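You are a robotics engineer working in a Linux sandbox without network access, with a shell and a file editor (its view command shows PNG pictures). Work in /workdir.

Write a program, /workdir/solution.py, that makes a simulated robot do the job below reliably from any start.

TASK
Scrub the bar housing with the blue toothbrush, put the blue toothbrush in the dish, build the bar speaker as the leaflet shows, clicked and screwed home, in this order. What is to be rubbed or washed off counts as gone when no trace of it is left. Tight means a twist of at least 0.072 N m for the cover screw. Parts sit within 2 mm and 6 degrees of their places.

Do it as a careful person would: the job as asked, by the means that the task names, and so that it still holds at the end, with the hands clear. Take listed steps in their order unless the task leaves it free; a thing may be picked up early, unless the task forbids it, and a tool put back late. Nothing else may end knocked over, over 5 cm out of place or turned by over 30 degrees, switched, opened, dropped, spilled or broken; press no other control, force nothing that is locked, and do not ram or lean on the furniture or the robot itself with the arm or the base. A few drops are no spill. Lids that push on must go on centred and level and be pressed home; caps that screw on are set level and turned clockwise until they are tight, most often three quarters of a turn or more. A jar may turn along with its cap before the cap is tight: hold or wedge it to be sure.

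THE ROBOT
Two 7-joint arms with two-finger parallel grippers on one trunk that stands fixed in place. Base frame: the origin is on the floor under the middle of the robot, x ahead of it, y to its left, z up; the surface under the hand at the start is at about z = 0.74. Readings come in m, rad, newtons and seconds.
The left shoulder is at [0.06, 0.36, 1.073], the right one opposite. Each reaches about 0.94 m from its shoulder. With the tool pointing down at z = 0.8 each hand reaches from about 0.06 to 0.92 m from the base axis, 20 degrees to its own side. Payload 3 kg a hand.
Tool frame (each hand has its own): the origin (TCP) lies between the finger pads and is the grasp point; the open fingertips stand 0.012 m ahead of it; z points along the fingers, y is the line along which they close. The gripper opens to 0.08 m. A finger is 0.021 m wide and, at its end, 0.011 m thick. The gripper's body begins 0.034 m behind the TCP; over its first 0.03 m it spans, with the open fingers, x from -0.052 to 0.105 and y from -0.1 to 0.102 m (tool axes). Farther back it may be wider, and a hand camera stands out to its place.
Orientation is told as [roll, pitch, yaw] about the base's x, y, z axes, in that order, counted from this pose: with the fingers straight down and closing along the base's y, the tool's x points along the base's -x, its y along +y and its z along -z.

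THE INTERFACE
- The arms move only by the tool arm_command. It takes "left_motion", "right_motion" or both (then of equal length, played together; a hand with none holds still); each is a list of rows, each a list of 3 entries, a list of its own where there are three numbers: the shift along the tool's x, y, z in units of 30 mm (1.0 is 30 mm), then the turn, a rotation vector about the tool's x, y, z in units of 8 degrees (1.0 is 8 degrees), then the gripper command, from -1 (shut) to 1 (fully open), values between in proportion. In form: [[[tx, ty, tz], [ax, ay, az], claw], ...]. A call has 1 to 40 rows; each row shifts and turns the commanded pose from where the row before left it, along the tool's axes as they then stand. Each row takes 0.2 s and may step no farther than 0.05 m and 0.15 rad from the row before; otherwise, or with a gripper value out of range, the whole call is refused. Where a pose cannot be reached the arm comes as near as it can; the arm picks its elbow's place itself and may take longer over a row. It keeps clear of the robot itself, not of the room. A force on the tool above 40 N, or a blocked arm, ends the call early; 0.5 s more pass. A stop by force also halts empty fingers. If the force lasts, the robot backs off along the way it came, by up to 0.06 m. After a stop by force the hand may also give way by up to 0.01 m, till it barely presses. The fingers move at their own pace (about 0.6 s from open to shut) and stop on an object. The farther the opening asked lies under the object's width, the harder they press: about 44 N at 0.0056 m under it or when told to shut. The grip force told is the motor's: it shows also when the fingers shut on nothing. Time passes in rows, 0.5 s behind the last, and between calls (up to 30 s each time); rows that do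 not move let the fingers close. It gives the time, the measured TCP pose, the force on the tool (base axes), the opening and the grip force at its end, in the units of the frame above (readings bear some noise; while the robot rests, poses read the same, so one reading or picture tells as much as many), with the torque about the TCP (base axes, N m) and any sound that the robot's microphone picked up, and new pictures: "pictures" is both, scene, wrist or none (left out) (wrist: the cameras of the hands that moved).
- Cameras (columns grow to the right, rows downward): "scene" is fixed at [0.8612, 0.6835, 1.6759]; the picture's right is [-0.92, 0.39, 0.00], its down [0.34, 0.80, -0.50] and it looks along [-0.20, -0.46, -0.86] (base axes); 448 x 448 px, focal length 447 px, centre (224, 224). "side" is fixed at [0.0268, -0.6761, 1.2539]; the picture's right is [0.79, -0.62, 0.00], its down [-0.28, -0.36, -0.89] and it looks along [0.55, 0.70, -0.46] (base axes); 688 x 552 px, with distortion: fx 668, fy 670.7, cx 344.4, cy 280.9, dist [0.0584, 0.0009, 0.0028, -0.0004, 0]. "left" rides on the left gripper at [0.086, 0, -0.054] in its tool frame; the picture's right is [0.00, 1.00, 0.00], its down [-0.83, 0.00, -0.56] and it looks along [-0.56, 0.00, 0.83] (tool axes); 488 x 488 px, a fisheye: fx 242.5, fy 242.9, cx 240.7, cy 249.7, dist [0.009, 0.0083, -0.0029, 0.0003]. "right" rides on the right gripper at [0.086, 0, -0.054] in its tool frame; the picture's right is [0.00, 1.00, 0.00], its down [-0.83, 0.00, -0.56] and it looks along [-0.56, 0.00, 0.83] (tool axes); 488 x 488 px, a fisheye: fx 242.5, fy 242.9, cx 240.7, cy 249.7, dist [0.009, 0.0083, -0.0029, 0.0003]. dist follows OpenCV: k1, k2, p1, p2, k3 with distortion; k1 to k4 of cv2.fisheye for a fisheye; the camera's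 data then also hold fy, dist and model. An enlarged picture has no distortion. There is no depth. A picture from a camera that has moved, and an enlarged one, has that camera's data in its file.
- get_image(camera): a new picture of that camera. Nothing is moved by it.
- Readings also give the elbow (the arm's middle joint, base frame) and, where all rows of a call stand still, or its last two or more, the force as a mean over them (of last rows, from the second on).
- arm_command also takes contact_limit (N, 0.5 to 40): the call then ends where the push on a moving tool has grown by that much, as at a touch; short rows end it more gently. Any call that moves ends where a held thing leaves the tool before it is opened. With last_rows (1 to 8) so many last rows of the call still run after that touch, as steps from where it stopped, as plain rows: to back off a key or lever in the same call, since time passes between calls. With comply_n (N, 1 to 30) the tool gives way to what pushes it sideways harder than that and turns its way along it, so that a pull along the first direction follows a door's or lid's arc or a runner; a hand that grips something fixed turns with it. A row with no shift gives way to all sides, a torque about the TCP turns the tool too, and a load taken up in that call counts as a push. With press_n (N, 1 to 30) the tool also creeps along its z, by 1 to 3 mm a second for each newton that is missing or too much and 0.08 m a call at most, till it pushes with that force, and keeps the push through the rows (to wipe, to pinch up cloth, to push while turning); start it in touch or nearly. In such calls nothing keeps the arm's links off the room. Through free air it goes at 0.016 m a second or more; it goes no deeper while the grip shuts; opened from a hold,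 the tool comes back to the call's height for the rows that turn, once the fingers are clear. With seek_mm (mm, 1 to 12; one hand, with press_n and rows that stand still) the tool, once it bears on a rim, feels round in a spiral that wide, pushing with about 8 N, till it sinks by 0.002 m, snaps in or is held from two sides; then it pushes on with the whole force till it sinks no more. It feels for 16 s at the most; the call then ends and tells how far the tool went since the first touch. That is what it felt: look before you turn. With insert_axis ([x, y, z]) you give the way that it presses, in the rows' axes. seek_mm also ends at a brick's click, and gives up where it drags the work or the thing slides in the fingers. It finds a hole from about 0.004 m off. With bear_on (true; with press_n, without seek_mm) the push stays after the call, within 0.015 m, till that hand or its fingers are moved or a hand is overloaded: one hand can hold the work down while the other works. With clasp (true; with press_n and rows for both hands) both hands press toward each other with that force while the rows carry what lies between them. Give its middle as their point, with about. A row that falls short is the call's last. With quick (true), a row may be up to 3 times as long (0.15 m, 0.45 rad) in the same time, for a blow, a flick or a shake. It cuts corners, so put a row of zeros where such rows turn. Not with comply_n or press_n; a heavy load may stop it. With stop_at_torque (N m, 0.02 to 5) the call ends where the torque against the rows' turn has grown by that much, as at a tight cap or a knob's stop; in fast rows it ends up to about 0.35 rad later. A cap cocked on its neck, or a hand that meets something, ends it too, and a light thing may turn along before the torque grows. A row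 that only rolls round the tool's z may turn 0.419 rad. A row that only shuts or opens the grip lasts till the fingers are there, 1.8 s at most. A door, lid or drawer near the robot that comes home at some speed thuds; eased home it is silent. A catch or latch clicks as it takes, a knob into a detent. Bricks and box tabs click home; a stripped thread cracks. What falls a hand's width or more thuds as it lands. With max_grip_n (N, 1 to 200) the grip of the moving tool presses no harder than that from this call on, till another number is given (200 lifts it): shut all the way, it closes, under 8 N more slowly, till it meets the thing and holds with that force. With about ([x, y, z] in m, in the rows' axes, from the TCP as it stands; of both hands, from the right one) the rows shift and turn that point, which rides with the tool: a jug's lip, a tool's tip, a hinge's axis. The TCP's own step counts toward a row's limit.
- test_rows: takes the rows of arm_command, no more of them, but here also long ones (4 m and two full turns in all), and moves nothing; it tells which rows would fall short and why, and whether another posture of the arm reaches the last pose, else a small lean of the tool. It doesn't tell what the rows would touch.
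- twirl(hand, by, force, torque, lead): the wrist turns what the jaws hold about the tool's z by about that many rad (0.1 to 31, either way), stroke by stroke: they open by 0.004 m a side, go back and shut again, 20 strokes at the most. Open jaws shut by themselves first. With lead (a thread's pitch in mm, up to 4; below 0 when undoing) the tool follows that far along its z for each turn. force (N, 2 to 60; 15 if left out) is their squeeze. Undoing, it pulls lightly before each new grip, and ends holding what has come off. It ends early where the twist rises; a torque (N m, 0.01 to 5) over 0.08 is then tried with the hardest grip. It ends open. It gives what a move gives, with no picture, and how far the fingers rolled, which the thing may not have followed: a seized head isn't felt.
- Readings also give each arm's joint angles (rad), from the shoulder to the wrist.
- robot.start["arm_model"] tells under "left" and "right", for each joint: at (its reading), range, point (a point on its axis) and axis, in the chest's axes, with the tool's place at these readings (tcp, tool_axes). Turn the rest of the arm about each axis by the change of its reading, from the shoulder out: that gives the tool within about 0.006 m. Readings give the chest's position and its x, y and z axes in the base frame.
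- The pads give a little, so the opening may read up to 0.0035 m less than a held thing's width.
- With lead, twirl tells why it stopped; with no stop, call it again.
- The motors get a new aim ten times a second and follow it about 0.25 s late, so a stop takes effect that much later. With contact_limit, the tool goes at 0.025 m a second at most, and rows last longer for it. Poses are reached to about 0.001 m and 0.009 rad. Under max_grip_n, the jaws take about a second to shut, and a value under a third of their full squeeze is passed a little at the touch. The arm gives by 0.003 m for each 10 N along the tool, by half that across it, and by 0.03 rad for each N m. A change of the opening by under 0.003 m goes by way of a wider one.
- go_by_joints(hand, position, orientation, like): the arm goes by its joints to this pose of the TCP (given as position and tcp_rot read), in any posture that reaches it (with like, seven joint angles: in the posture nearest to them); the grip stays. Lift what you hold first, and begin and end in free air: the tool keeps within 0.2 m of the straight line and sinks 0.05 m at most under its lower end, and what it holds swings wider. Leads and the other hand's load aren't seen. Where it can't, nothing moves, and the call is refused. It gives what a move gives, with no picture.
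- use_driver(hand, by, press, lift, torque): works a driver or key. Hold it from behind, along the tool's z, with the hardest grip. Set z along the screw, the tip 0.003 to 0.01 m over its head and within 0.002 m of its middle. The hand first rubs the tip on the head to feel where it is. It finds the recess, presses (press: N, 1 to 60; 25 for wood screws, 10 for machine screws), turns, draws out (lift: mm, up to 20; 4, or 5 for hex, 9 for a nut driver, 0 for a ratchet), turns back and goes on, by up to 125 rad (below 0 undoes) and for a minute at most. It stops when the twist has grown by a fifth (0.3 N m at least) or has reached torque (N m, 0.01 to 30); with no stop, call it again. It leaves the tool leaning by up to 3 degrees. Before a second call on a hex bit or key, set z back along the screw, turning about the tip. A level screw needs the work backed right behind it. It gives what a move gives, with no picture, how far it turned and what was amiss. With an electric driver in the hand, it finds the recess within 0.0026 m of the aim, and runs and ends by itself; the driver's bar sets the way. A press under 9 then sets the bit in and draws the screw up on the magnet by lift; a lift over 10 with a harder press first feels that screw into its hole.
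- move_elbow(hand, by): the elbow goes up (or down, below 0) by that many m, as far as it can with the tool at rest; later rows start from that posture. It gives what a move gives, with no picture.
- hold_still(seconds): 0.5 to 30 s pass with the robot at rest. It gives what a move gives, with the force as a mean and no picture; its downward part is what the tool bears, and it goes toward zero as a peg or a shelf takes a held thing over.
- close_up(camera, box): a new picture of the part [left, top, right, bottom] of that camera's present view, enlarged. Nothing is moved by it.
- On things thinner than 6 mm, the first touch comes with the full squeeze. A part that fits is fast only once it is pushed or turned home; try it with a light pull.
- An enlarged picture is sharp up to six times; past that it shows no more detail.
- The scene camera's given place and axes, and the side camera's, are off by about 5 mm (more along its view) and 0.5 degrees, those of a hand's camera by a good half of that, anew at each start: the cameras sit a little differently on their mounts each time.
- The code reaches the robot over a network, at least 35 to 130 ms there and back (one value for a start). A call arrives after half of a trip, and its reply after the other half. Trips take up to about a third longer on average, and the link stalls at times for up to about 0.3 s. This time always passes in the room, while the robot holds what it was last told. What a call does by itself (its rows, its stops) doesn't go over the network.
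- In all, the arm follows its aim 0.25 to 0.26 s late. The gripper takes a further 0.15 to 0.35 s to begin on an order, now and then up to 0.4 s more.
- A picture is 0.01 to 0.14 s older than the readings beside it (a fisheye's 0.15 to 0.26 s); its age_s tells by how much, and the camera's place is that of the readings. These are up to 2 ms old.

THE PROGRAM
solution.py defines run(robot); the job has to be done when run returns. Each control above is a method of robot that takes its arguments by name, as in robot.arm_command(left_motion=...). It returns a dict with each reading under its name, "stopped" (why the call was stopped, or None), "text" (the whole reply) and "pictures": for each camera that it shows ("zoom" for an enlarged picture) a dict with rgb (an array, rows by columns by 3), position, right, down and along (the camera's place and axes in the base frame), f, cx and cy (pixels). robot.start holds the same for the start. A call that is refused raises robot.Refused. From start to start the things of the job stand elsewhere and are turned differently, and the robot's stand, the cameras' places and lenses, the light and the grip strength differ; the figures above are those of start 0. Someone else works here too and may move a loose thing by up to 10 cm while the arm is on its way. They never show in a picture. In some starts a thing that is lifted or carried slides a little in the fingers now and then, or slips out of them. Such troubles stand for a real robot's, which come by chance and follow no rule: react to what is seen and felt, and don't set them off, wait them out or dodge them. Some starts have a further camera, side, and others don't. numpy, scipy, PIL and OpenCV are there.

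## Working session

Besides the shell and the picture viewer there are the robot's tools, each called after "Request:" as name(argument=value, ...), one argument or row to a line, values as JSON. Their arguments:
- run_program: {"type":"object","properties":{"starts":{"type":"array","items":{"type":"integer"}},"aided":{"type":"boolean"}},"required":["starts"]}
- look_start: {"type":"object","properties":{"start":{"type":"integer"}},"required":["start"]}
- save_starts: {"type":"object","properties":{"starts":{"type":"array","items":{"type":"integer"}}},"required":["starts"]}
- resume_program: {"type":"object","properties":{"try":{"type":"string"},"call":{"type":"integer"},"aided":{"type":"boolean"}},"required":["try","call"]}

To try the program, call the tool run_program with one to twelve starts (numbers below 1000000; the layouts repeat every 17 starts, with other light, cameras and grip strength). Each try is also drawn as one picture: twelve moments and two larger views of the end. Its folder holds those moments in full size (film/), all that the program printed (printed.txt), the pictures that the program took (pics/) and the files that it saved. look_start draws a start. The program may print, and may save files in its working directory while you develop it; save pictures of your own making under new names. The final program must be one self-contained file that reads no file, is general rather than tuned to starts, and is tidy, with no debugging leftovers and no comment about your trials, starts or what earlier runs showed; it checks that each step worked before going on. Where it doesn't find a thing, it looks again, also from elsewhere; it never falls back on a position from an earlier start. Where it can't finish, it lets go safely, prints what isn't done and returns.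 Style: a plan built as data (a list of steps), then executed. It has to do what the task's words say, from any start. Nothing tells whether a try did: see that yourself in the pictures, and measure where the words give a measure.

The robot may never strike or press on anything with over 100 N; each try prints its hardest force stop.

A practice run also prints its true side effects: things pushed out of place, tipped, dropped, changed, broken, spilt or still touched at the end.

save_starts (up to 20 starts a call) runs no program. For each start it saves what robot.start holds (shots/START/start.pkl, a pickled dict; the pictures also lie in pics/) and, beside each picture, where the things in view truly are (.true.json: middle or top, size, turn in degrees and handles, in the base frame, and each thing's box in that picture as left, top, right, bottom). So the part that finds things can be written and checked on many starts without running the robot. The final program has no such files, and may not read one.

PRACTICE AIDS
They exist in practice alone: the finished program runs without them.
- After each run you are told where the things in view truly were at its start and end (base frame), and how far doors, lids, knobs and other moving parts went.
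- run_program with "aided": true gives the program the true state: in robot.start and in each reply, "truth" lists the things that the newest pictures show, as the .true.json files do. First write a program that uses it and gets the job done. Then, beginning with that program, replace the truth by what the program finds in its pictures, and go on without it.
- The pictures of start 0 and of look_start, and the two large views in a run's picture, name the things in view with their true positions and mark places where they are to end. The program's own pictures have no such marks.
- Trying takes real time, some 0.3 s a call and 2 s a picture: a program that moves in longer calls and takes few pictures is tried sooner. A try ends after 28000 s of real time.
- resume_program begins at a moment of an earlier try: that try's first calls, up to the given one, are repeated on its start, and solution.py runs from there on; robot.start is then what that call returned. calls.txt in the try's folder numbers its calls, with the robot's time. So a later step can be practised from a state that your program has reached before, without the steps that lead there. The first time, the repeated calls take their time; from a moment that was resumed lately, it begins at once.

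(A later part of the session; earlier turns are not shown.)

Request:
run_program(
  starts=[14,11,6,15,3],
  aided=true,
)

```text
start 14: the program ran to its end; ended at 1111 s after 330 calls; force stops 0; side effects: bar tools power is still touched; picture: runs/054_start14/film.png
truly, at the start (base frame, m): blue toothbrush middle [0.81, 0.129, 0.758], turned -90.0 degrees; bar housing middle [0.565, -0.03, 0.764], turned -90.0 degrees; bar dish top [0.825, -0.115, 0.744], turned -90.0 degrees; bar cover middle [0.701, -0.004, 0.754], turned -94.0 degrees; driver gasket middle [0.53, 0.361, 0.752], turned -90.0 degrees; bar driver middle [0.677, 0.423, 0.753], turned -138.0 degrees; bass tube middle [0.84, 0.311, 0.755], turned 23.0 degrees; driver gasket middle [0.533, 0.271, 0.752], turned -92.0 degrees; bar driver middle [0.861, 0.397, 0.753], turned -109.0 degrees; bass tube middle [0.586, 0.21, 0.755], turned 83.0 degrees; bar battery middle [0.57, -0.578, 0.749], turned -105.0 degrees; main board middle [0.558, -0.498, 0.747], turned -76.0 degrees; driver clamp middle [0.669, 0.301, 0.751], turned -39.0 degrees; rubber foot middle [0.574, -0.394, 0.747], turned 78.0 degrees; driver clamp middle [0.565, 0.441, 0.751], turned -179.0 degrees; rubber foot middle [0.48, -0.318, 0.747], turned -157.0 degrees
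truly, at the end (base frame, m): blue toothbrush middle [0.81, 0.129, 0.758], turned -90.0 degrees; bar housing middle [0.565, -0.03, 0.764], turned -90.0 degrees; bar dish top [0.825, -0.115, 0.744], turned -90.0 degrees; bar cover middle [0.564, -0.03, 0.785], turned -90.0 degrees; driver gasket middle [0.53, 0.361, 0.752], turned -90.0 degrees; bar driver middle [0.677, 0.423, 0.753], turned -138.0 degrees; bass tube middle [0.84, 0.311, 0.755], turned 23.0 degrees; driver gasket middle [0.533, 0.271, 0.752], turned -92.0 degrees; bar driver middle [0.861, 0.397, 0.753], turned -109.0 degrees; bass tube middle [0.586, 0.21, 0.755], turned 83.0 degrees; bar battery middle [0.57, -0.578, 0.749], turned -105.0 degrees; main board middle [0.558, -0.498, 0.747], turned -76.0 degrees; driver clamp middle [0.669, 0.301, 0.751], turned -39.0 degrees; rubber foot middle [0.574, -0.394, 0.747], turned 78.0 degrees; driver clamp middle [0.565, 0.441, 0.751], turned -179.0 degrees; rubber foot middle [0.48, -0.318, 0.747], turned -157.0 degrees
FAILED at 19 set a cover screw
calls 330 sim 1110.9 real 1974

start 11: the program ran to its end; ended at 837 s after 343 calls; force stops 0; side effects: none; picture: runs/054_start11/film.png
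truly, at the start (base frame, m): blue toothbrush middle [0.86, 0.179, 0.758], turned -90.0 degrees; bar housing middle [0.615, 0.02, 0.764], turned -90.0 degrees; bar dish top [0.875, -0.065, 0.744], turned -90.0 degrees; bar cover middle [0.749, 0.002, 0.754], turned -88.0 degrees; driver gasket middle [0.579, 0.411, 0.752], turned -86.0 degrees; bar driver middle [0.829, 0.343, 0.753], turned -18.0 degrees; bass tube middle [0.767, 0.447, 0.755], turned 117.0 degrees; driver gasket middle [0.578, 0.317, 0.752], turned -97.0 degrees; bar driver middle [0.7, 0.373, 0.753], turned 128.0 degrees; bass tube middle [0.906, 0.464, 0.755], turned -124.0 degrees; bar battery middle [0.642, -0.25, 0.749], turned -163.0 degrees; main board middle [0.556, -0.268, 0.755], turned 15.0 degrees; driver clamp middle [0.821, 0.491, 0.751], turned -101.0 degrees; rubber foot middle [0.537, -0.462, 0.747], turned 95.0 degrees; driver clamp middle [0.663, 0.489, 0.751], turned 52.0 degrees; rubber foot middle [0.653, -0.442, 0.747], turned 40.0 degrees
truly, at the end (base frame, m): blue toothbrush middle [0.86, 0.179, 0.758], turned -90.0 degrees; bar housing middle [0.614, 0.019, 0.764], turned -90.0 degrees; bar dish top [0.875, -0.065, 0.744], turned -90.0 degrees; bar cover middle [0.749, 0.002, 0.754], turned -88.0 degrees; driver gasket middle [0.579, 0.411, 0.752], turned -86.0 degrees; bar driver middle [0.829, 0.343, 0.753], turned -18.0 degrees; bass tube middle [0.767, 0.447, 0.755], turned 117.0 degrees; driver gasket middle [0.578, 0.317, 0.752], turned -97.0 degrees; bar driver middle [0.7, 0.373, 0.753], turned 128.0 degrees; bass tube middle [0.906, 0.464, 0.755], turned -124.0 degrees; bar battery middle [0.642, -0.25, 0.749], turned -163.0 degrees; main board middle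 [0.613, 0.019, 0.773], turned -90.0 degrees; driver clamp middle [0.821, 0.491, 0.751], turned -101.0 degrees; rubber foot middle [0.537, -0.462, 0.747], turned 95.0 degrees; driver clamp middle [0.663, 0.489, 0.751], turned 52.0 degrees; rubber foot middle [0.653, -0.442, 0.747], turned 40.0 degrees
/workdir/dev/wrap.py:39: UserWarning: Gimbal lock detected. Setting third angle to zero since it is not possible to uniquely determine all angles.
  if after: after(r,*a,**k)
time cap at 10
calls 343 sim 837.0 real 1508

start 6: the program ran to its end; ended at 516 s after 241 calls; force stops 0; side effects: none; picture: runs/054_start6/film.png
truly, at the start (base frame, m): blue toothbrush middle [0.66, 0.229, 0.758], turned -90.0 degrees; bar housing middle [0.415, 0.07, 0.764], turned -90.0 degrees; bar dish top [0.675, -0.015, 0.744], turned -90.0 degrees; bar cover middle [0.548, 0.06, 0.754], turned -85.0 degrees; driver gasket middle [0.383, 0.466, 0.752], turned -88.0 degrees; bar driver middle [0.771, 0.37, 0.753], turned 33.0 degrees; bass tube middle [0.655, 0.531, 0.755], turned -2.0 degrees; driver gasket middle [0.38, 0.369, 0.752], turned -90.0 degrees; bar driver middle [0.579, 0.519, 0.753], turned -99.0 degrees; bass tube middle [0.476, 0.498, 0.755], turned 105.0 degrees; bar battery middle [0.446, -0.41, 0.749], turned -110.0 degrees; main board middle [0.42, -0.282, 0.747], turned 140.0 degrees; driver clamp middle [0.546, 0.399, 0.751], turned 80.0 degrees; rubber foot middle [0.567, -0.303, 0.747], turned -57.0 degrees; driver clamp middle [0.621, 0.443, 0.751], turned -22.0 degrees; rubber foot middle [0.351, -0.363, 0.747], turned -53.0 degrees
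truly, at the end (base frame, m): blue toothbrush middle [0.66, 0.229, 0.758], turned -90.0 degrees; bar housing middle [0.414, 0.069, 0.764], turned -90.0 degrees; bar dish top [0.675, -0.015, 0.744], turned -90.0 degrees; bar cover middle [0.548, 0.06, 0.754], turned -85.0 degrees; driver gasket middle [0.383, 0.466, 0.752], turned -88.0 degrees; bar driver middle [0.771, 0.37, 0.753], turned 33.0 degrees; bass tube middle [0.655, 0.531, 0.755], turned -2.0 degrees; driver gasket middle [0.38, 0.369, 0.752], turned -90.0 degrees; bar driver middle [0.579, 0.519, 0.753], turned -99.0 degrees; bass tube middle [0.476, 0.498, 0.755], turned 105.0 degrees; bar battery middle [0.446, -0.41, 0.749], turned -110.0 degrees; main board middle [0.415, 0.07, 0.773], turned -90.0 degrees; driver clamp middle [0.546, 0.399, 0.751], turned 80.0 degrees; rubber foot middle [0.567, -0.303, 0.747], turned -57.0 degrees; driver clamp middle [0.621, 0.443, 0.751], turned -22.0 degrees; rubber foot middle [0.351, -0.363, 0.747], turned -53.0 degrees
/workdir/dev/wrap.py:39: UserWarning: Gimbal lock detected. Setting third angle to zero since it is not possible to uniquely determine all angles.
  if after: after(r,*a,**k)
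time cap at 10
calls 241 sim 515.7 real 1014

start 15: the program ran to its end; ended at 409 s after 198 calls; force stops 0; side effects: bar brush is still touched; picture: runs/054_start15/film.png
truly, at the start (base frame, m): blue toothbrush middle [0.81, 0.129, 0.758], turned -90.0 degrees; bar housing middle [0.565, -0.03, 0.764], turned -90.0 degrees; bar dish top [0.825, -0.115, 0.744], turned -90.0 degrees; bar cover middle [0.704, 0.014, 0.754], turned -92.0 degrees; driver gasket middle [0.529, 0.362, 0.752], turned -79.0 degrees; bar driver middle [0.933, 0.277, 0.753], turned 49.0 degrees; bass tube middle [0.81, 0.305, 0.755], turned -141.0 degrees; driver gasket middle [0.53, 0.269, 0.752], turned -90.0 degrees; bar driver middle [0.638, 0.3, 0.753], turned -37.0 degrees; bass tube middle [0.751, 0.451, 0.755], turned -138.0 degrees; bar battery middle [0.465, -0.114, 0.749], turned 176.0 degrees; main board middle [0.705, -0.307, 0.755], turned 95.0 degrees; driver clamp middle [0.68, 0.441, 0.751], turned -102.0 degrees; rubber foot middle [0.549, -0.532, 0.747], turned 1.0 degrees; driver clamp middle [0.891, 0.378, 0.751], turned -162.0 degrees; rubber foot middle [0.49, -0.3, 0.747], turned 170.0 degrees
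truly, at the end (base frame, m): blue toothbrush middle [0.506, -0.086, 0.795], turned 0.0 degrees; bar housing middle [0.566, -0.031, 0.764], turned -90.0 degrees; bar dish top [0.825, -0.115, 0.744], turned -90.0 degrees; bar cover middle [0.704, 0.014, 0.754], turned -92.0 degrees; driver gasket middle [0.529, 0.362, 0.752], turned -79.0 degrees; bar driver middle [0.933, 0.277, 0.753], turned 49.0 degrees; bass tube middle [0.81, 0.305, 0.755], turned -141.0 degrees; driver gasket middle [0.53, 0.269, 0.752], turned -90.0 degrees; bar driver middle [0.638, 0.3, 0.753], turned -37.0 degrees; bass tube middle [0.751, 0.451, 0.755], turned -138.0 degrees; bar battery middle [0.465, -0.114, 0.749], turned 176.0 degrees; main board middle [0.705, -0.307, 0.755], turned 95.0 degrees; driver clamp middle [0.68, 0.441, 0.751], turned -102.0 degrees; rubber foot middle [0.549, -0.532, 0.747], turned 1.0 degrees; driver clamp middle [0.891, 0.378, 0.751], turned -162.0 degrees; rubber foot middle [0.49, -0.3, 0.747], turned 170.0 degrees
FAILED at 2 scrub the housing
calls 198 sim 408.6 real 895

start 3: the program ran to its end; ended at 397 s after 137 calls; force stops 0; side effects: none; picture: runs/054_start3/film.png
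truly, at the start (base frame, m): blue toothbrush middle [0.81, 0.129, 0.758], turned -90.0 degrees; bar housing middle [0.565, -0.03, 0.764], turned -90.0 degrees; bar dish top [0.825, -0.115, 0.744], turned -90.0 degrees; bar cover middle [0.691, -0.046, 0.754], turned -90.0 degrees; driver gasket middle [0.538, 0.366, 0.752], turned -90.0 degrees; bar driver middle [0.642, 0.359, 0.753], turned -9.0 degrees; bass tube middle [0.639, 0.459, 0.755], turned -14.0 degrees; driver gasket middle [0.53, 0.269, 0.752], turned -90.0 degrees; bar driver middle [0.611, 0.248, 0.753], turned 72.0 degrees; bass tube middle [0.684, 0.47, 0.755], turned -6.0 degrees; bar battery middle [0.876, -0.42, 0.749], turned 92.0 degrees; main board middle [0.523, -0.488, 0.747], turned -89.0 degrees; driver clamp middle [0.863, 0.378, 0.751], turned -112.0 degrees; rubber foot middle [0.634, -0.384, 0.747], turned -83.0 degrees; driver clamp middle [0.79, 0.297, 0.751], turned -76.0 degrees; rubber foot middle [0.583, -0.287, 0.747], turned -111.0 degrees
truly, at the end (base frame, m): blue toothbrush middle [0.81, 0.129, 0.758], turned -90.0 degrees; bar housing middle [0.565, -0.03, 0.764], turned -90.0 degrees; bar dish top [0.825, -0.115, 0.744], turned -90.0 degrees; bar cover middle [0.691, -0.046, 0.754], turned -90.0 degrees; driver gasket middle [0.538, 0.366, 0.752], turned -90.0 degrees; bar driver middle [0.642, 0.359, 0.753], turned -9.0 degrees; bass tube middle [0.639, 0.459, 0.755], turned -14.0 degrees; driver gasket middle [0.53, 0.269, 0.752], turned -90.0 degrees; bar driver middle [0.611, 0.248, 0.753], turned 72.0 degrees; bass tube middle [0.684, 0.47, 0.755], turned -6.0 degrees; bar battery middle [0.879, -0.485, 0.749], turned 102.0 degrees; main board middle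 [0.523, -0.488, 0.747], turned -89.0 degrees; driver clamp middle [0.863, 0.378, 0.751], turned -112.0 degrees; rubber foot middle [0.634, -0.384, 0.747], turned -83.0 degrees; driver clamp middle [0.79, 0.297, 0.751], turned -76.0 degrees; rubber foot middle [0.583, -0.287, 0.747], turned -111.0 degrees
time cap at 4
calls 137 sim 396.6 real 900
```

```bash
cd /workdir; awk '/STEP 2 /{f=1} f' runs/054_start15/log.txt | cut -c1-250 | tail -90
```

```text
 115  276  713    . arm l 5 [471.  -86.5 117.8] [ 0.  39.   0.4] F [-0.1 -0.3  0.1] o12.2 q28,45,15 
 116  278  714    . arm l 3 conta=6 [470.9 -86.7 105.8] [ 0.  39.1  0.4] F [-0.4  0.6  0.2] o12.2 q28,46,15 
 118  279  718   pic v028 left
 118  279  718   fit toothbrush [483.1 -86.6  85.   25.9  -0.3  90.4] d [ 0.3  0.1  0.3  0.1 -1.1  0.3] e0.69 c0.47 o1.00 n340  v028
 119  281  720    . arm l 2 [471.1 -86.7 105.6] [-0.2 40.1 -0.2] F [-0.4  0.9 -0.5] o12.2 q28,47,15 
 120  282  722    . arm l 5 conta=3 [471.2 -87.3  85. ] [-0.1 40.1 -0.2] F [ 0.3 -1.  -0.9] o12.2 q28,49,15 
 121  284  725    . arm l 7 conta=2 [471.5 -87.6  76.5] [-0.2 40.1 -0.2] F [-0.9  0.3 -0.4] o12.2 q28,50,15 TOUCH
 122  292  735    . arm l 36 press=2 [471.1 -87.2  61.7] [-0.2 40.1 -0.2] F [-0.8  0.7 -0.8] o12.2 q29,51,15 
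 123  293  737    . arm l 1 [470.4 -87.4  80.8] [-0.1 40.1 -0.1] F [-0.5  0.4 -0.6] o12.2 q28,49,15 
 124  294  739    . arm l 5 [470.7 -86.6 114.3] [-0.6 45.8 -0.5] F [-0.5 -0.3  0.2] o12.2 q27,50,16 
 125  296  740    . arm l 3 conta=6 [469.2 -86.6 101. ] [-0.5 45.8 -0.5] F [-0.5 -0.2  0.3] o12.2 q27,51,16 
 127  297  744   pic v029 left
 127  297  744   fit toothbrush [481.1 -86.9  81.4  24.5   0.3  89.5] d [ 0.2 -0.1  0.2 -0.3 -0.6 -0.4] e0.55 c0.49 o1.00 n345  v029
 128  299  746    . arm l 2 [469.4 -87.6 101. ] [ 0.1 46.3  0.4] F [ 1.2 -0.5  0.3] o12.2 q27,51,16 
 129  300  747    . arm l 4 conta=3 [469.9 -86.7  81. ] [ 0.1 46.3  0.4] F [-0.2  0.7 -0.6] o12.2 q27,53,16 
 130  302  749    . arm l 7 conta=2 [469.7 -86.7  72. ] [ 0.1 46.3  0.4] F [-0.3 -0.3 -0.4] o12.2 q27,54,16 TOUCH
 131  310  759    . arm l 36 press=2 [470.  -86.7  57. ] [ 0.1 46.1  0.4] F [ 0.5 -0.6 -0.6] o12.2 q28,56,15 
 132  311  761    . arm l 1 [469.4 -86.8  77.2] [ 0.1 46.3  0.4] F [0.7 0.1 0.1] o12.2 q27,53,16 
 133  313  764    . arm l 6 [470.6 -76.2 104.5] [ 0.4 53.9  0.6] F [-0.4 -0.5 -0.4] o12.2 q25,55,17 
 134  314  765    . arm l 1 conta=6 [471.  -76.4 100.1] [ 0.2 54.3  0.5] F [ 0.5  0.  -0.3] o12.2 q25,56,17 
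 136  316  769   pic v030 left
 136  316  769   fit toothbrush [481.7 -76.4  81.3  24.9  -0.3  90.1] d [ 0.1  0.   0.1  0.1 -0.4  0.2] e0.56 c0.61 o1.00 n330  v030
 137  317  771    . arm l 2 [470.6 -75.1 100.4] [ 0.2 54.3  0.5] F [-1.1 -0.4 -0.1] o12.2 q25,56,17 
 138  318  773    . arm l 4 conta=3 [470.7 -76.4  80.3] [ 0.2 54.3  0.5] F [0.5 0.8 0.4] o12.2 q25,58,17 
 139  320  775    . arm l 7 conta=2 [470.5 -76.5  71.6] [ 0.3 54.3  0.5] F [-0.6 -0.3  0.3] o12.2 q25,59,17 TOUCH
 140  328  786    . arm l 36 press=2 [470.6 -76.1  55.2] [ 0.2 54.3  0.5] F [-0.4 -1.  -0.5] o12.3 q26,61,16 
 141  329  788    . arm l 1 [470.7 -76.5  74.6] [ 0.1 54.4  0.1] F [0.3 0.6 0.5] o12.3 q25,59,17 
 142  331  790    . arm l 6 [470.9 -75.7 103.8] [-1.4 62.7 -1.3] F [ 0.2 -0.4 -0.6] o12.3 q24,63,18 
 143  332  791    . arm l 1 conta=6 [471.3 -76.1  99.4] [-1.4 62.7 -1.3] F [ 0.8 -0.4  0.4] o12.3 q24,63,18 
 145  334  795   pic v031 left
 145  334  795   fit toothbrush [481.9 -76.4  81.4  24.8   0.4  89.7] d [ 0.1 -0.1  0.   0.1 -0.2 -0. ] e0.61 c0.73 o1.00 n345  v031
 146  335  796    . arm l 2 [471.4 -76.   99.4] [-1.4 62.6 -1.3] F [-0.6 -0.2 -0.3] o12.2 q24,63,18 
 147  337  798    . arm l 5 conta=3 [470.1 -75.4  78.7] [-1.4 62.7 -1.3] F [-0.2 -0.4  1.5] o12.2 q24,66,18 
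 148  338  800    . arm l 7 conta=2 [470.7 -74.3  70.2] [-1.4 62.7 -1.3] F [-0.7 -0.3  0. ] o12.3 q24,67,18 TOUCH
 149  346  812    . arm l 36 press=2 [470.6 -74.3  66.8] [-1.5 62.9 -1.3] F [-0.9 -0.1 -0.9] o12.2 q24,67,18 
 150  347  814    . arm l 1 [471.8 -74.7  87.4] [-1.6 63.  -1.4] F [-0.5  0.3 -0.2] o12.2 q24,65,18 
 151  349  816    . arm l 5 [490.2 -86.6 107.5] [-0.1 64.2  0. ] F [ 0.4  0.1 -0.2] o12.2 q25,72,19 
 152  350  817    . arm l 2 conta=6 [490.4 -86.4  99.8] [-0.1 64.2  0. ] F [-0.1  0.4 -0.1] o12.2 q26,73,19 
 154  352  820   pic v032 left
 154  352  821   fit toothbrush [500.8 -86.6  82.   24.5  -0.3  90. ] d [ 0.1 -0.   0.   0.1 -0.3  0.1] e0.56 c0.66 o1.00 n345  v032
 155  353  822    . arm l 2 [490.2 -86.5  99.5] [-0.3 64.7 -0.1] F [-0.3  0.4 -0.9] o12.2 q26,74,19 
 156  355  824    . arm l 5 conta=3 [490.4 -86.5  78.7] [-0.3 64.7 -0.1] F [ 0.4  0.  -0.3] o12.2 q26,77,19 
 157  357  826    . arm l 7 conta=2 [491.3 -86.7  69.6] [-0.3 64.2  0. ] F [ 1.  -1.6 -1.3] o12.2 q27,78,19 TOUCH
 158  358  827    . arm l 36 press=2 [496.1 -86.9  70.9] [-0.4 64.7 -0.2] F [-0.6 -1.1 -0.6] o12.2 q28,84,19  left hand out of reach, approached as far as the arm can: row 1 (row 1: the arm is stretched; short by 0.001 m and 0.0 rad)
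 158  358  827 SETBACK the left arm did not get through: out of reach
 159  359  829    . arm l 5 [490.5 -86.4 107.5] [-1.1 64.6 -1. ] F [ 0.5 -0.7  0.1] o12.2 q26,72,17 
 160  360  830    . arm l 2 conta=6 [490.8 -86.6  99.1] [-1.1 64.6 -1. ] F [-0.4 -0.2  0.5] o12.2 q26,73,17 
 162  362  834   pic v033 left
 162  362  834   fit toothbrush [501.2 -87.   81.3  24.6   0.1  89.9] d [ 0.1  0.   0.   0.  -0.2  0.1] e0.57 c0.68 o1.00 n345  v033
 163  363  836    . arm l 2 [489.8 -86.7  99. ] [-1.1 64.5 -1. ] F [-0.7 -0.4 -0.7] o12.2 q26,73,17 
 164  365  837    . arm l 5 conta=3 [489.3 -86.5  78.7] [-1.1 64.5 -1. ] F [0.2 1.  0. ] o12.2 q27,76,17 
 165  367  840    . arm l 8 conta=2 [490.3 -87.3  68.9] [-0.9 63.9 -0.7] F [ 0.2 -2.5 -4.3] o12.3 q27,77,17 TOUCH
 166  368  841    . arm l 36 press=2 [495.6 -86.2  70.4] [-1.1 64.5 -1. ] F [-0.2 -0.2 -0.1] o12.2 q28,82,18  left hand out of reach, approached as far as the arm can: row 1 (row 1: the arm is stretched; short by 0.001 m and 0.0 rad)
 166  368  841 SETBACK the left arm did not get through: out of reach
 167  370  843    . arm l 5 [490.8 -86.3 106.9] [ 0.  65.3 -0.1] F [0.  0.3 0.6] o12.2 q26,74,18 
 168  371  844    . arm l 2 conta=6 [490.5 -87.5  99.3] [-0.1 65.3 -0.1] F [0.3 0.2 0.3] o12.2 q27,75,18 
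 170  372  847   pic v034 left
 170  372  847   fit toothbrush [500.8 -87.6  81.4  25.1  -0.3  89.8] d [ 0.1 -0.   0.  -0.  -0.3 -0. ] e0.57 c0.69 o1.00 n355  v034
 171  374  849    . arm l 2 [490.4 -86.1  99.2] [-0.1 65.3 -0.1] F [-0.5  0.2  0.3] o12.2 q27,75,18 
 172  375  850    . arm l 4 conta=3 [489.9 -86.8  79.6] [-0.1 65.3 -0.1] F [-0.3  0.4 -0.4] o12.2 q27,78,17 
 173  377  852    . arm l 8 conta=2 [491.6 -87.2  70.8] [ 0.  65.2 -0.1] F [1.7 1.3 2.9] o12.2 q28,81,18 TOUCH
 174  378  854    . arm l 36 press=2 [494.3 -86.1  71. ] [-0.3 65.4 -0.1] F [-3.2  3.2  6.5] o12.2 q28,85,18  left hand out of reach, approached as far as the arm can: row 1 (row 1: the arm is stretched; short by 0.004 m and 0.0 rad)
 174  378  854 SETBACK the left arm did not get through: out of reach
 175  380  856    . arm l 5 [489.6 -87.4 106.9] [-0.5 65.1 -0.6] F [ 0.8  0.  -0.1] o12.2 q28,73,13 
 176  381  858    . arm l 2 conta=6 [489.7 -86.2  99.9] [-0.5 65.1 -0.6] F [-0.1 -0.7 -0.4] o12.2 q28,74,13 
 178  382  861   pic v035 left
 178  382  861   fit toothbrush [500.1 -86.7  82.1  24.7  -0.1  89.7] d [ 0.1 -0.1  0.   0.  -0.2 -0. ] e0.58 c0.68 o1.00 n350  v035
 179  384  862    . arm l 2 [490.9 -86.5  99. ] [-0.7 65.5 -0.7] F [0.6 0.  0.2] o12.2 q28,75,14 
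 180  385  864    . arm l 4 conta=3 [490.6 -86.4  79.5] [-0.7 65.5 -0.7] F [-0.1  0.7 -0.9] o12.2 q29,79,14 
 181  387  867    . arm l 7 conta=2 [491.4 -86.9  71.7] [-0.6 65.1 -0.7] F [-0.5 -0.2  2.3] o12.2 q29,80,14 TOUCH
 182  388  868    . arm l 36 press=2 [493.6 -86.3  71.2] [-0.7 65.4 -0.7] F [-0.7 -0.1  1.2] o12.2 q29,84,14  left hand out of reach, approached as far as the arm can: row 1 (row 1: the arm is stretched; short by 0.003 m and 0.0 rad)
 182  388  868 SETBACK the left arm did not get through: out of reach
 183  390  870    . arm l 5 [491.6 -86.  107.7] [-1.2 65.3 -0.8] F [ 0.6  0.2 -0.1] o12.2 q28,73,13 
 184  391  871    . arm l 2 conta=6 [489.6 -86.7  98.7] [-1.1 65.3 -0.7] F [ 0.  -0.5 -0.1] o12.2 q28,74,13 
 186  393  874   pic v036 left
 186  393  875   fit toothbrush [499.9 -87.1  80.8  24.7   0.2  90.1] d [ 0.1 -0.   0.  -0.1 -0.2 -0. ] e0.59 c0.66 o1.00 n355  v036
 187  394  876    . arm l 2 [490.1 -86.7  99.2] [-1.1 65.4 -0.8] F [-0.3  0.  -0.4] o12.2 q28,74,13 
 188  396  878    . arm l 5 conta=3 [489.9 -86.7  79.5] [-1.2 65.3 -0.8] F [ 0.6 -0.2  0.3] o12.2 q28,77,13 
 189  398  880    . arm l 8 conta=2 [489.8 -86.8  71.1] [-1.  65.3 -0.7] F [ 0.8 -0.4  0.9] o12.2 q29,78,13 TOUCH
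 190  398  881    . arm l 36 press=2 [493.9 -86.3  71.2] [-1.1 65.3 -0.8] F [ 0.   0.4 -0.5] o12.2 q29,81,14  left hand out of reach, approached as far as the arm can: row 1 (row 1: the arm is stretched; short by 0.003 m and 0.0 rad)
 190  398  881 SETBACK the left arm did not get through: out of reach
 191  400  883    . arm l 5 [490.3 -86.8 107.4] [-0.8 65.7 -0.5] F [-0.1  0.3 -0.6] o12.2 q28,73,14 
 192  401  884    . arm l 2 conta=6 [490.6 -86.6  99.3] [-0.8 65.6 -0.5] F [ 0.9  0.3 -0.8] o12.2 q28,74,14 
 194  403  887   pic v037 left
 194  403  888   fit toothbrush [500.8 -86.8  81.3  24.8   0.   90. ] d [ 0.1  0.   0.  -0.  -0.2  0. ] e0.59 c0.69 o1.00 n355  v037
 195  404  889    . arm l 2 [490.5 -86.6  99.1] [ 0.3 66.2  0.5] F [-0.2 -0.1  0.3] o12.2 q28,76,14 
 196  406  890    . arm l 4 conta=3 [489.9 -87.   80.3] [ 0.2 66.2  0.4] F [-0.2 -0.2  0.2] o12.2 q29,80,14 
 197  408  893    . arm l 8 conta=2 [491.4 -87.5  72.4] [ 0.1 66.1  0.3] F [-0.2  0.3  0.8] o12.2 q29,84,15 TOUCH
 198  409  895    . arm l 36 press=2 [492.5 -86.4  72.2] [ 0.1 66.   0.4] F [ 0.1 -0.2  0.4] o12.2 q29,84,15  left hand out of reach, approached as far as the arm can: row 1 (row 1: the arm is stretched; short by 0.005 m and 0.0 rad)
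 198  409  895 SETBACK the left arm did not get through: out of reach
```

```bash
cd /workdir; awk '/STEP 19/{f=1} f' runs/054_start14/log.txt | cut -c1-250 | grep -v "  \. arm\|  pic" | head -70; grep STEP runs/054*/log.txt
```

```text
 115  252  699 STEP 19 set a cover screw
 119  267  717   search screw | [ 820.7 -318.6    0.     0.     0.     0. ] e0.81 c0.80 q0.70 v033
 119  267  719   grasp screw right none
 119  267  720   grasp screw left none
 125  284  737   fit tool block [ 769.5 -365.7   -0.    -0.     0.1   -0.1] d [-1.  -0.6  0.  -0.  -0.  -0.1] e0.53 c0.93 o1.00 n1755  v034 v035
 125  284  738   fit electric driver [ 769.7 -323.     6.    -0.1   -0.3   -0. ] d [ 0.2  0.7  0.1 -0.1 -0.5  0.1] e0.76 c0.82 o1.00 n1845  v034 v035
 125  284  739   grasp electric driver right [  0.   0. 191.   0.  -0.  90.] open 51 cost 2.4
 130  293  749   fit electric driver [ 770.6 -322.7    6.4   -0.1   -0.6    0.1] d [ 0.8  0.3  0.3  0.  -0.3  0.2] e0.75 c0.76 o0.88 n3061  v034 v035 v036
 140  310  776   fit electric driver [ 821.5 -317.6   22.1   -0.3   -0.    -0.3] d [-0.7 -0.1  0.1 -0.1  0.2 -0.2] e0.77 c0.59 o1.00 n2901  v037 v038
 140  310  776   fit screw [ 820.6 -318.1    0.     0.6   -0.    -0. ] d [-0.1  0.4  0.   0.6 -0.   0. ] e0.74 c0.66 o1.00 n342  v037
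 143  407  910    . use r 0 [ 819.7 -317.   203.9] [-0.4 -0.3 75.7] F [ 0.8 -0.8 -2.8] o41.8 q2,47,2  turned: 0.0 stopped: the bit has found no recess
 146  409  916   fit screw [ 821.8 -315.1   17.6   -0.2   -0.3  -14.5] d [ 1.4  1.1  0.6 -0.3 -0.  -0. ] e0.44 c0.38 o1.00 n232 BAD v039
 146  409  916 SETBACK the screw has not come up on the bit
 150  414  925   fit electric driver [ 771.3 -323.6   76.9    0.4   -0.1   -0. ] d [ 0.5  0.5 -0.1  0.2 -0.1 -0.1] e0.75 c0.63 o1.00 n1185  v040
 150  414  925   fit tool block [ 770.3 -365.7   -0.    -0.     0.1   -0.1] d [0.8 0.  0.  0.  0.  0. ] e0.78 c0.94 o1.00 n755  v040
 162  460  987   fit electric driver [ 771.6 -322.2   76.6    0.6   -0.3    0.2] d [ 0.5  1.1 -0.1  0.4 -0.1  0.2] e0.77 c0.63 o1.00 n1189  v041
 162  460  987   fit tool block [ 770.3 -365.6   -0.    -0.     0.1   -0.1] d [ 0.   0.1  0.   0.  -0.   0. ] e0.77 c0.94 o1.00 n775  v041
 174  507 1050   fit electric driver [ 770.3 -324.3   76.    -0.3    0.2    0.2] d [-0.1 -0.5 -0.1 -0.1  0.   0.1] e0.77 c0.61 o1.00 n1200  v042
 174  507 1050   fit tool block [ 770.3 -365.6   -0.    -0.     0.1   -0.1] d [-0.  -0.1  0.   0.  -0.  -0. ] e0.78 c0.94 o1.00 n755  v042
 183  549 1109 SETBACK the electric driver does not go home
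 187  554 1117   fit electric driver [ 770.9 -321.7   76.6    0.7    0.2   -0.1] d [ 0.4  1.1 -0.   0.3 -0.1  0.1] e0.77 c0.60 o1.00 n1188  v043
 187  554 1117   fit tool block [ 770.3 -365.5   -0.    -0.     0.1   -0.1] d [ 0.1  0.2  0.   0.  -0.   0. ] e0.76 c0.94 o1.00 n775  v043
 199  601 1181   fit electric driver [ 771.4 -323.4   76.3   -0.1   -0.1   -0.3] d [-0.1 -0.4 -0.1 -0.1  0.   0. ] e0.77 c0.61 o1.00 n1199  v044
 199  601 1181   fit tool block [ 770.2 -365.4   -0.    -0.     0.1   -0.1] d [-0.1  0.   0.   0.  -0.  -0. ] e0.79 c0.93 o1.00 n760  v044
 211  648 1240   fit electric driver [ 770.1 -319.3   75.6    1.1    0.3   -0.7] d [ 0.1  5.9 -0.   1.8 -0.  -0.6] e0.77 c0.62 o1.00 n1159  v045
 211  648 1241   fit tool block [ 770.2 -365.5   -0.    -0.     0.1   -0.1] d [-0.  -0.1  0.   0.  -0.  -0. ] e0.80 c0.94 o1.00 n795  v045
 219  689 1310 SETBACK the electric driver does not go home
 223  694 1319   fit electric driver [ 771.5 -325.4   76.3   -0.8    0.1   -0.2] d [ 0.3 -1.3 -0.  -0.4 -0.1 -0.2] e0.77 c0.58 o1.00 n1243  v046
 223  694 1319   fit tool block [ 770.4 -365.4   -0.    -0.     0.1   -0.1] d [ 0.2  0.1  0.   0.  -0.   0. ] e0.79 c0.91 o1.00 n745  v046
 235  740 1381   fit electric driver [ 769.  -322.6   76.2    0.3    0.4    0.4] d [ 0.3 -0.4 -0.1 -0.1 -0.1  0.3] e0.78 c0.62 o1.00 n1228  v047
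 235  740 1382   fit tool block [ 770.5 -365.4   -0.    -0.     0.1   -0.1] d [ 0.1 -0.1  0.   0.  -0.   0. ] e0.78 c0.94 o1.00 n745  v047
 247  787 1447   fit electric driver [ 769.9 -323.8   76.7    0.1    0.5    0.2] d [-0.3  0.3 -0.   0.1  0.1 -0.1] e0.78 c0.57 o1.00 n1228  v048
 247  787 1447   fit tool block [ 770.2 -365.3   -0.    -0.     0.1   -0.1] d [-0.3  0.1  0.   0.  -0.   0. ] e0.79 c0.94 o1.00 n745  v048
 255  828 1514 SETBACK the electric driver does not go home
 259  833 1523   fit electric driver [ 770.4 -323.3   75.9    0.2    0.1   -0. ] d [-0.3  0.6 -0.   0.2  0.1 -0.1] e0.78 c0.59 o1.00 n1227  v049
 259  833 1523   fit tool block [ 770.3 -365.5   -0.    -0.     0.1   -0.1] d [ 0.1 -0.2  0.   0.  -0.  -0. ] e0.80 c0.94 o1.00 n750  v049
 271  880 1586   fit electric driver [ 771.5 -323.2   76.    -0.1    0.1    0. ] d [ 0.1  0.  -0.   0.  -0.  -0. ] e0.78 c0.58 o1.00 n1222  v050
 271  880 1586   fit tool block [ 770.3 -365.4   -0.    -0.     0.1   -0.1] d [ 0.   0.1  0.   0.  -0.   0. ] e0.79 c0.92 o1.00 n750  v050
 284  927 1663   fit electric driver [ 770.8 -323.4   76.     0.2    0.2    0.1] d [ 0.2 -0.6 -0.1 -0.2 -0.1  0. ] e0.78 c0.62 o1.00 n1229  v051
 284  927 1663   fit tool block [ 770.4 -365.7   -0.    -0.     0.1   -0.1] d [ 0.1 -0.3  0.   0.  -0.  -0. ] e0.80 c0.94 o1.00 n750  v051
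 293  970 1735 SETBACK the electric driver does not go home
 297  976 1743   fit electric driver [ 770.6 -323.2   76.     0.3    0.2    0. ] d [-0.3  0.6 -0.   0.2  0.1 -0. ] e0.78 c0.58 o1.00 n1222  v052
 297  976 1744   fit tool block [ 770.4 -365.5   -0.    -0.     0.1   -0.1] d [ 0.   0.2  0.   0.  -0.   0. ] e0.79 c0.94 o1.00 n750  v052
 309 1022 1820   fit electric driver [ 771.7 -319.2   76.3    1.1   -0.3    0.8] d [-0.4  5.1  0.   1.5  0.1  0.4] e0.79 c0.59 o1.00 n1180  v053
 309 1022 1820   fit tool block [ 770.3 -363.9   -0.    -0.     0.1   -0.1] d [-0.1  1.6  0.   0.  -0.   0. ] e0.78 c0.94 o1.00 n780  v053
 322 1069 1901   fit electric driver [ 771.3 -321.4   76.1   -0.1   -0.2    0.1] d [ 0.2  0.3 -0.   0.1 -0.1  0.1] e0.80 c0.57 o1.00 n1263  v054
 322 1069 1901   fit tool block [ 770.2 -365.2   -0.    -0.     0.1   -0.1] d [-0.  -1.3  0.   0.  -0.   0. ] e0.78 c0.96 o1.00 n750  v054
 330 1111 1974 SETBACK the electric driver does not go home
 330 1111 1974   truth bar cover [-1.  0. 45.] yaw 0 tilt 0
runs/054_start11/log.txt:   0    0    1 STEP 0 look around
runs/054_start11/log.txt:  64  147  541 STEP 7 fit the main board
runs/054_start11/log.txt:  96  256  651 STEP 10 fit the blue plug
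runs/054_start14/log.txt:   0    0    0 STEP 0 look around
runs/054_start14/log.txt:  67  148  579 STEP 15 measure the housing
runs/054_start14/log.txt:  80  197  614 STEP 16 fit the cover
runs/054_start14/log.txt: 115  252  699 STEP 19 set a cover screw
runs/054_start15/log.txt:   0    0    0 STEP 0 look around
runs/054_start15/log.txt:  67  152  561 STEP 1 find the dirt
runs/054_start15/log.txt:  67  152  567 STEP 2 scrub the housing
runs/054_start3/log.txt:   0    0    0 STEP 0 look around
runs/054_start3/log.txt:  64  151  574 STEP 4 fit the battery
runs/054_start6/log.txt:   0    0    0 STEP 0 look around
runs/054_start6/log.txt:  66  138  559 STEP 7 fit the main board
runs/054_start6/log.txt: 100  222  641 STEP 10 fit the blue plug
```

```bash
cd /workdir; for r in runs/04[3-9]* runs/05*; do if grep -q "STEP 2 " $r/log.txt 2>/dev/null; then echo "== $r"; awk '/STEP 2 /{f=1} /STEP 3 /{f=0} f' $r/log.txt | grep -B1 "press=\|SETBACK\|dirt" | grep -v "^--" | awk '/press=/{print prev" -> "$0; next} /SETB|dirt/{print} {prev=$0}' | sed -E 's/ +/ /g; s/\. arm//g; s/q[0-9,-]+//g; s/F \[[^]]*\]//g' | cut -c1-170 | head -16; fi; done
```

```text
== runs/047_start18
== runs/050_start17
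== runs/050_start24
 777 1831 2522 SETBACK the toothbrush is not to be seen
 984 2364 3039 SETBACK the toothbrush is not to be seen
1027 2473 3146 SETBACK the right hand finds no place to look from
1133 2766 3435 SETBACK the toothbrush is not to be seen
1177 2882 3555 SETBACK the right hand finds no place to look from
1281 3166 3832 SETBACK the toothbrush is not to be seen
== runs/050_start27
== runs/054_start15
 85 212 619  l 7 conta=2 [463.6 -86.3 96.2] [-0.2 24.9 -0.2]  o12.2  TOUCH -> 86 220 627  l 36 press=2 [463.9 -87.1 83.3] [-0.3 24.9 -0.3]  o12.3  
 94 230 641  l 8 conta=2 [464.4 -86.5 97.2] [ 0.3 33.8 0. ]  o12.3  TOUCH -> 95 238 652  l 36 press=2 [464.2 -86.7 88.3] [ 0.1 33.9 0.3]  o12.2  
 103 248 666  l 7 conta=2 [463.1 -76.2 94.9] [ 0.1 38.4 -0.1]  o12.2  TOUCH -> 104 256 679  l 36 press=2 [463. -75.5 87. ] [ 0. 38.7 -0.1]  o12.2  
 112 266 696  l 8 conta=2 [463.4 -75.2 92.6] [-0.6 42.4 -0.1]  o12.2  TOUCH -> 113 274 708  l 36 press=2 [463.2 -75. 80.8] [-0.6 42.5 -0.1]  o12.2  
 121 284 725  l 7 conta=2 [471.5 -87.6 76.5] [-0.2 40.1 -0.2]  o12.2  TOUCH -> 122 292 735  l 36 press=2 [471.1 -87.2 61.7] [-0.2 40.1 -0.2]  o12.2  
 130 302 749  l 7 conta=2 [469.7 -86.7 72. ] [ 0.1 46.3 0.4]  o12.2  TOUCH -> 131 310 759  l 36 press=2 [470. -86.7 57. ] [ 0.1 46.1 0.4]  o12.2  
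 139 320 775  l 7 conta=2 [470.5 -76.5 71.6] [ 0.3 54.3 0.5]  o12.2  TOUCH -> 140 328 786  l 36 press=2 [470.6 -76.1 55.2] [ 0.2 54.3 0.5]  o12.3  
 148 338 800  l 7 conta=2 [470.7 -74.3 70.2] [-1.4 62.7 -1.3]  o12.3  TOUCH -> 149 346 812  l 36 press=2 [470.6 -74.3 66.8] [-1.5 62.9 -1.3]  o12.2  
 157 357 826  l 7 conta=2 [491.3 -86.7 69.6] [-0.3 64.2 0. ]  o12.2  TOUCH -> 158 358 827  l 36 press=2 [496.1 -86.9 70.9] [-0.4 64.7 -0.2]  o12.2  left hand out of reach
 158 358 827 SETBACK the left arm did not get through: out of reach
 165 367 840  l 8 conta=2 [490.3 -87.3 68.9] [-0.9 63.9 -0.7]  o12.3  TOUCH -> 166 368 841  l 36 press=2 [495.6 -86.2 70.4] [-1.1 64.5 -1. ]  o12.2  left hand out of reac
 166 368 841 SETBACK the left arm did not get through: out of reach
 173 377 852  l 8 conta=2 [491.6 -87.2 70.8] [ 0. 65.2 -0.1]  o12.2  TOUCH -> 174 378 854  l 36 press=2 [494.3 -86.1 71. ] [-0.3 65.4 -0.1]  o12.2  left hand out of reach
 174 378 854 SETBACK the left arm did not get through: out of reach
 181 387 867  l 7 conta=2 [491.4 -86.9 71.7] [-0.6 65.1 -0.7]  o12.2  TOUCH -> 182 388 868  l 36 press=2 [493.6 -86.3 71.2] [-0.7 65.4 -0.7]  o12.2  left hand out of reac
 182 388 868 SETBACK the left arm did not get through: out of reach
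```

```bash
cd /workdir; awk '/STEP 1 /{f=1} !f' runs/054_start15/log.txt | cut -c1-110 | grep -v "  \. arm" | tail -42; nproc; uptime; ps aux --sort=-%cpu | head -5
```

```text
  41   89  107   pic v013 right
  44   97  114   pic v014 right
  47  102  120   pic v015 right
  50  106  124   pic v016 right
  53  112  130   pic v017 right
  53  112  130   fit housing [563.3 -31.    0.8   0.   -0.    0.5] d [-0.6 -3.9  0.8  0.  -0.   0.6] e0.48 c0.
  53  112  131   fit housing [567.6 -29.8  -0.4   0.   -0.   -0.2] d [ 3.8 -2.7 -0.4  0.   0.  -0. ] e0.63 c0.
  53  112  132   fit housing [566.7 -31.3  -0.5   0.   -0.   -0.2] d [ 2.8 -4.2 -0.5  0.  -0.  -0. ] e0.60 c0.
  53  112  132   fit housing [564.8 -31.8  -1.4   0.   -0.   -0.1] d [ 0.9 -4.7 -1.4  0.   0.   0. ] e0.72 c0.
  53  112  140   fit housing [565.5 -32.   -0.5  -0.    0.  179.9] d [ 1.6 -4.9 -0.5  0.  -0.   0.1] e0.60 c0.
  53  112  140   fit housing [565.9 -29.9   1.5  -0.    0.  179.8] d [ 2.1 -2.8  1.5 -0.  -0.   0. ] e0.43 c0.
  53  112  140   fit housing [561.3 -31.8   5.8  -0.    0.  179.9] d [-2.6 -4.7  5.8  0.  -0.   0. ] e0.44 c0.
  53  112  140   fit housing [564.8 -31.8  -1.4  -0.    0.  179.9] d [ 0.9 -4.7 -1.3  0.   0.   0. ] e0.73 c0.
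  53  112  145   calib right [1.61, -0.36, -1.49, 0.17, -0.06, -0.15] [565.2 -30.   -0.    0.   -0.   -0. ]
  57  133  161   pic v018 left
  59  140  168    . go_ l 0 [566.7 111.7 130.4] [ 0.2 -6.1 44.9] F [-0.6  0.9 -0.8] o80.1 q39,20,-12 
  61  141  172   pic v019 left
  64  146  178   pic v020 left
  67  152  187   pic v021 left
  67  152  188   fit housing [566.7 -31.6  -2.2   0.   -0.   -0.2] d [ 1.5 -1.6 -2.2  0.  -0.  -0.2] e0.59 c0.
  67  152  189   fit housing [562.9 -27.7  -1.7   0.   -0.   -0.2] d [-2.3  2.3 -1.7  0.   0.  -0.2] e0.65 c0.
  67  152  190   fit housing [560.1 -28.6   4.4   0.   -0.   -0.6] d [-5.1  1.4  4.4 -0.  -0.  -0.6] e0.43 c0.
  67  152  191   fit housing [568.1 -31.5  -1.6   0.   -0.   -0.3] d [ 2.9 -1.5 -1.6  0.  -0.  -0.3] e0.69 c0.
  67  152  205   fit housing [566.5 -31.6  -2.2  -0.    0.  179.8] d [ 1.3 -1.6 -2.2  0.  -0.  -0.2] e0.58 c0.
  67  152  206   fit housing [560.1 -30.4   1.6  -0.    0.  179.7] d [-5.2 -0.4  1.6 -0.  -0.  -0.3] e0.49 c0.
  67  152  206   fit housing [559.8 -28.2   4.5  -0.    0.  179.7] d [-5.4  1.8  4.5  0.  -0.  -0.3] e0.41 c0.
  67  152  207   fit housing [568.1 -31.5  -1.6  -0.    0.  179.7] d [ 2.9 -1.5 -1.6  0.  -0.  -0.3] e0.64 c0.
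  67  152  220   calib left [-2.55, 0.23, -1.55, -0.21, -0.03, -0.27] [565.  -29.9  -0.    0.   -0.   -0. ]
  67  152  222   fit tool block [ 770.2 -365.    -0.    -0.     0.    -0. ] d [-0.5 -1.8 -0.  -0.   0.  -0. ] 
  67  152  223   fit leaflet [915.1 -67.7   0.   -0.    0.   -4.2] d [-0.4 -2.1  0.  -0.   0.   0.2] e0.76 c0.
  67  152  262   search cover | [703.8  14.3   0.    0.1  -0.   -2.1] e0.63 c0.99 q0.60 v013
  67  152  268   search dish | [ 825.3 -114.6   -0.    -0.    -0.     0.1] e0.88 c0.98 q0.87 v013
  67  152  309   search main board | [ 703.5 -306.9    7.    -1.2  -15.6 -174.9] e0.69 c0.80 q0.43 | [935.7 27
  67  152  331   search toothbrush | [810.3 129.7   9.9  -0.    0.   -0. ] e0.88 c0.92 q0.77 v013
  67  152  345   search battery | [ 465.7 -114.3   -0.    -0.     0.    86.4] e0.59 c0.86 q0.54 v013
  67  152  378   search bass tube | [810.6 304.8  -0.    0.    0.    0. ] e0.70 c0.88 q0.65 | [751.  451.6  -0
  67  152  405   search driver | [638.  300.1  -0.    0.    0.   52.8] e0.68 c0.78 q0.54 | [933.2 277.2  -0.  
  67  152  417   search clamp | [890.7 378.2   0.    0.    0.  107.1] e0.77 c0.99 q0.76 | [679.5 441.1   0.   
  67  152  426   search gasket | [529.1 362.1  11.2  -0.2   0.   -0. ] e0.72 c0.86 q0.61 | [529.9 269.2  10.4 
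  67  152  455   search blue plug | [ 539.9 -480.8    1.9   -0.3   -2.    28.2] e0.68 c0.75 q0.49 v013
  67  152  503   search rubber foot | [ 548.8 -531.8   -0.     0.    -0.    -0. ] e0.65 c0.93 q0.62 | [ 489.6 
  67  152  558   search screw | [ 474.1 -214.2   -0.     0.     0.     0. ] e0.48 c0.85 q0.43 | [ 598.6 -504.2
2
 01:06:35 up  8:29,  0 users,  load average: 0.08, 0.21, 0.63
USER       PID %CPU %MEM    VSZ   RSS TTY      STAT START   TIME COMMAND
root         1  0.5  0.3  68016 13596 ?        S<Ll Dec21   3:01 /process_api --firecracker-init --addr 0.0.0.0:2024 --max-ws-buffer-size 32768 --block-local-connections --log-vsock-port 5002 --control-vsock-port 5001 --listen-vsock-port 2024 --tcp-readiness-only --auth-required
root      5155  0.0  0.0      0     0 ?        I    00:35   0:00 [kworker/1:2-virtio_vsock]
root      5194  0.0  0.0      0     0 ?        I    01:02   0:00 [kworker/0:0-virtio_vsock]
```

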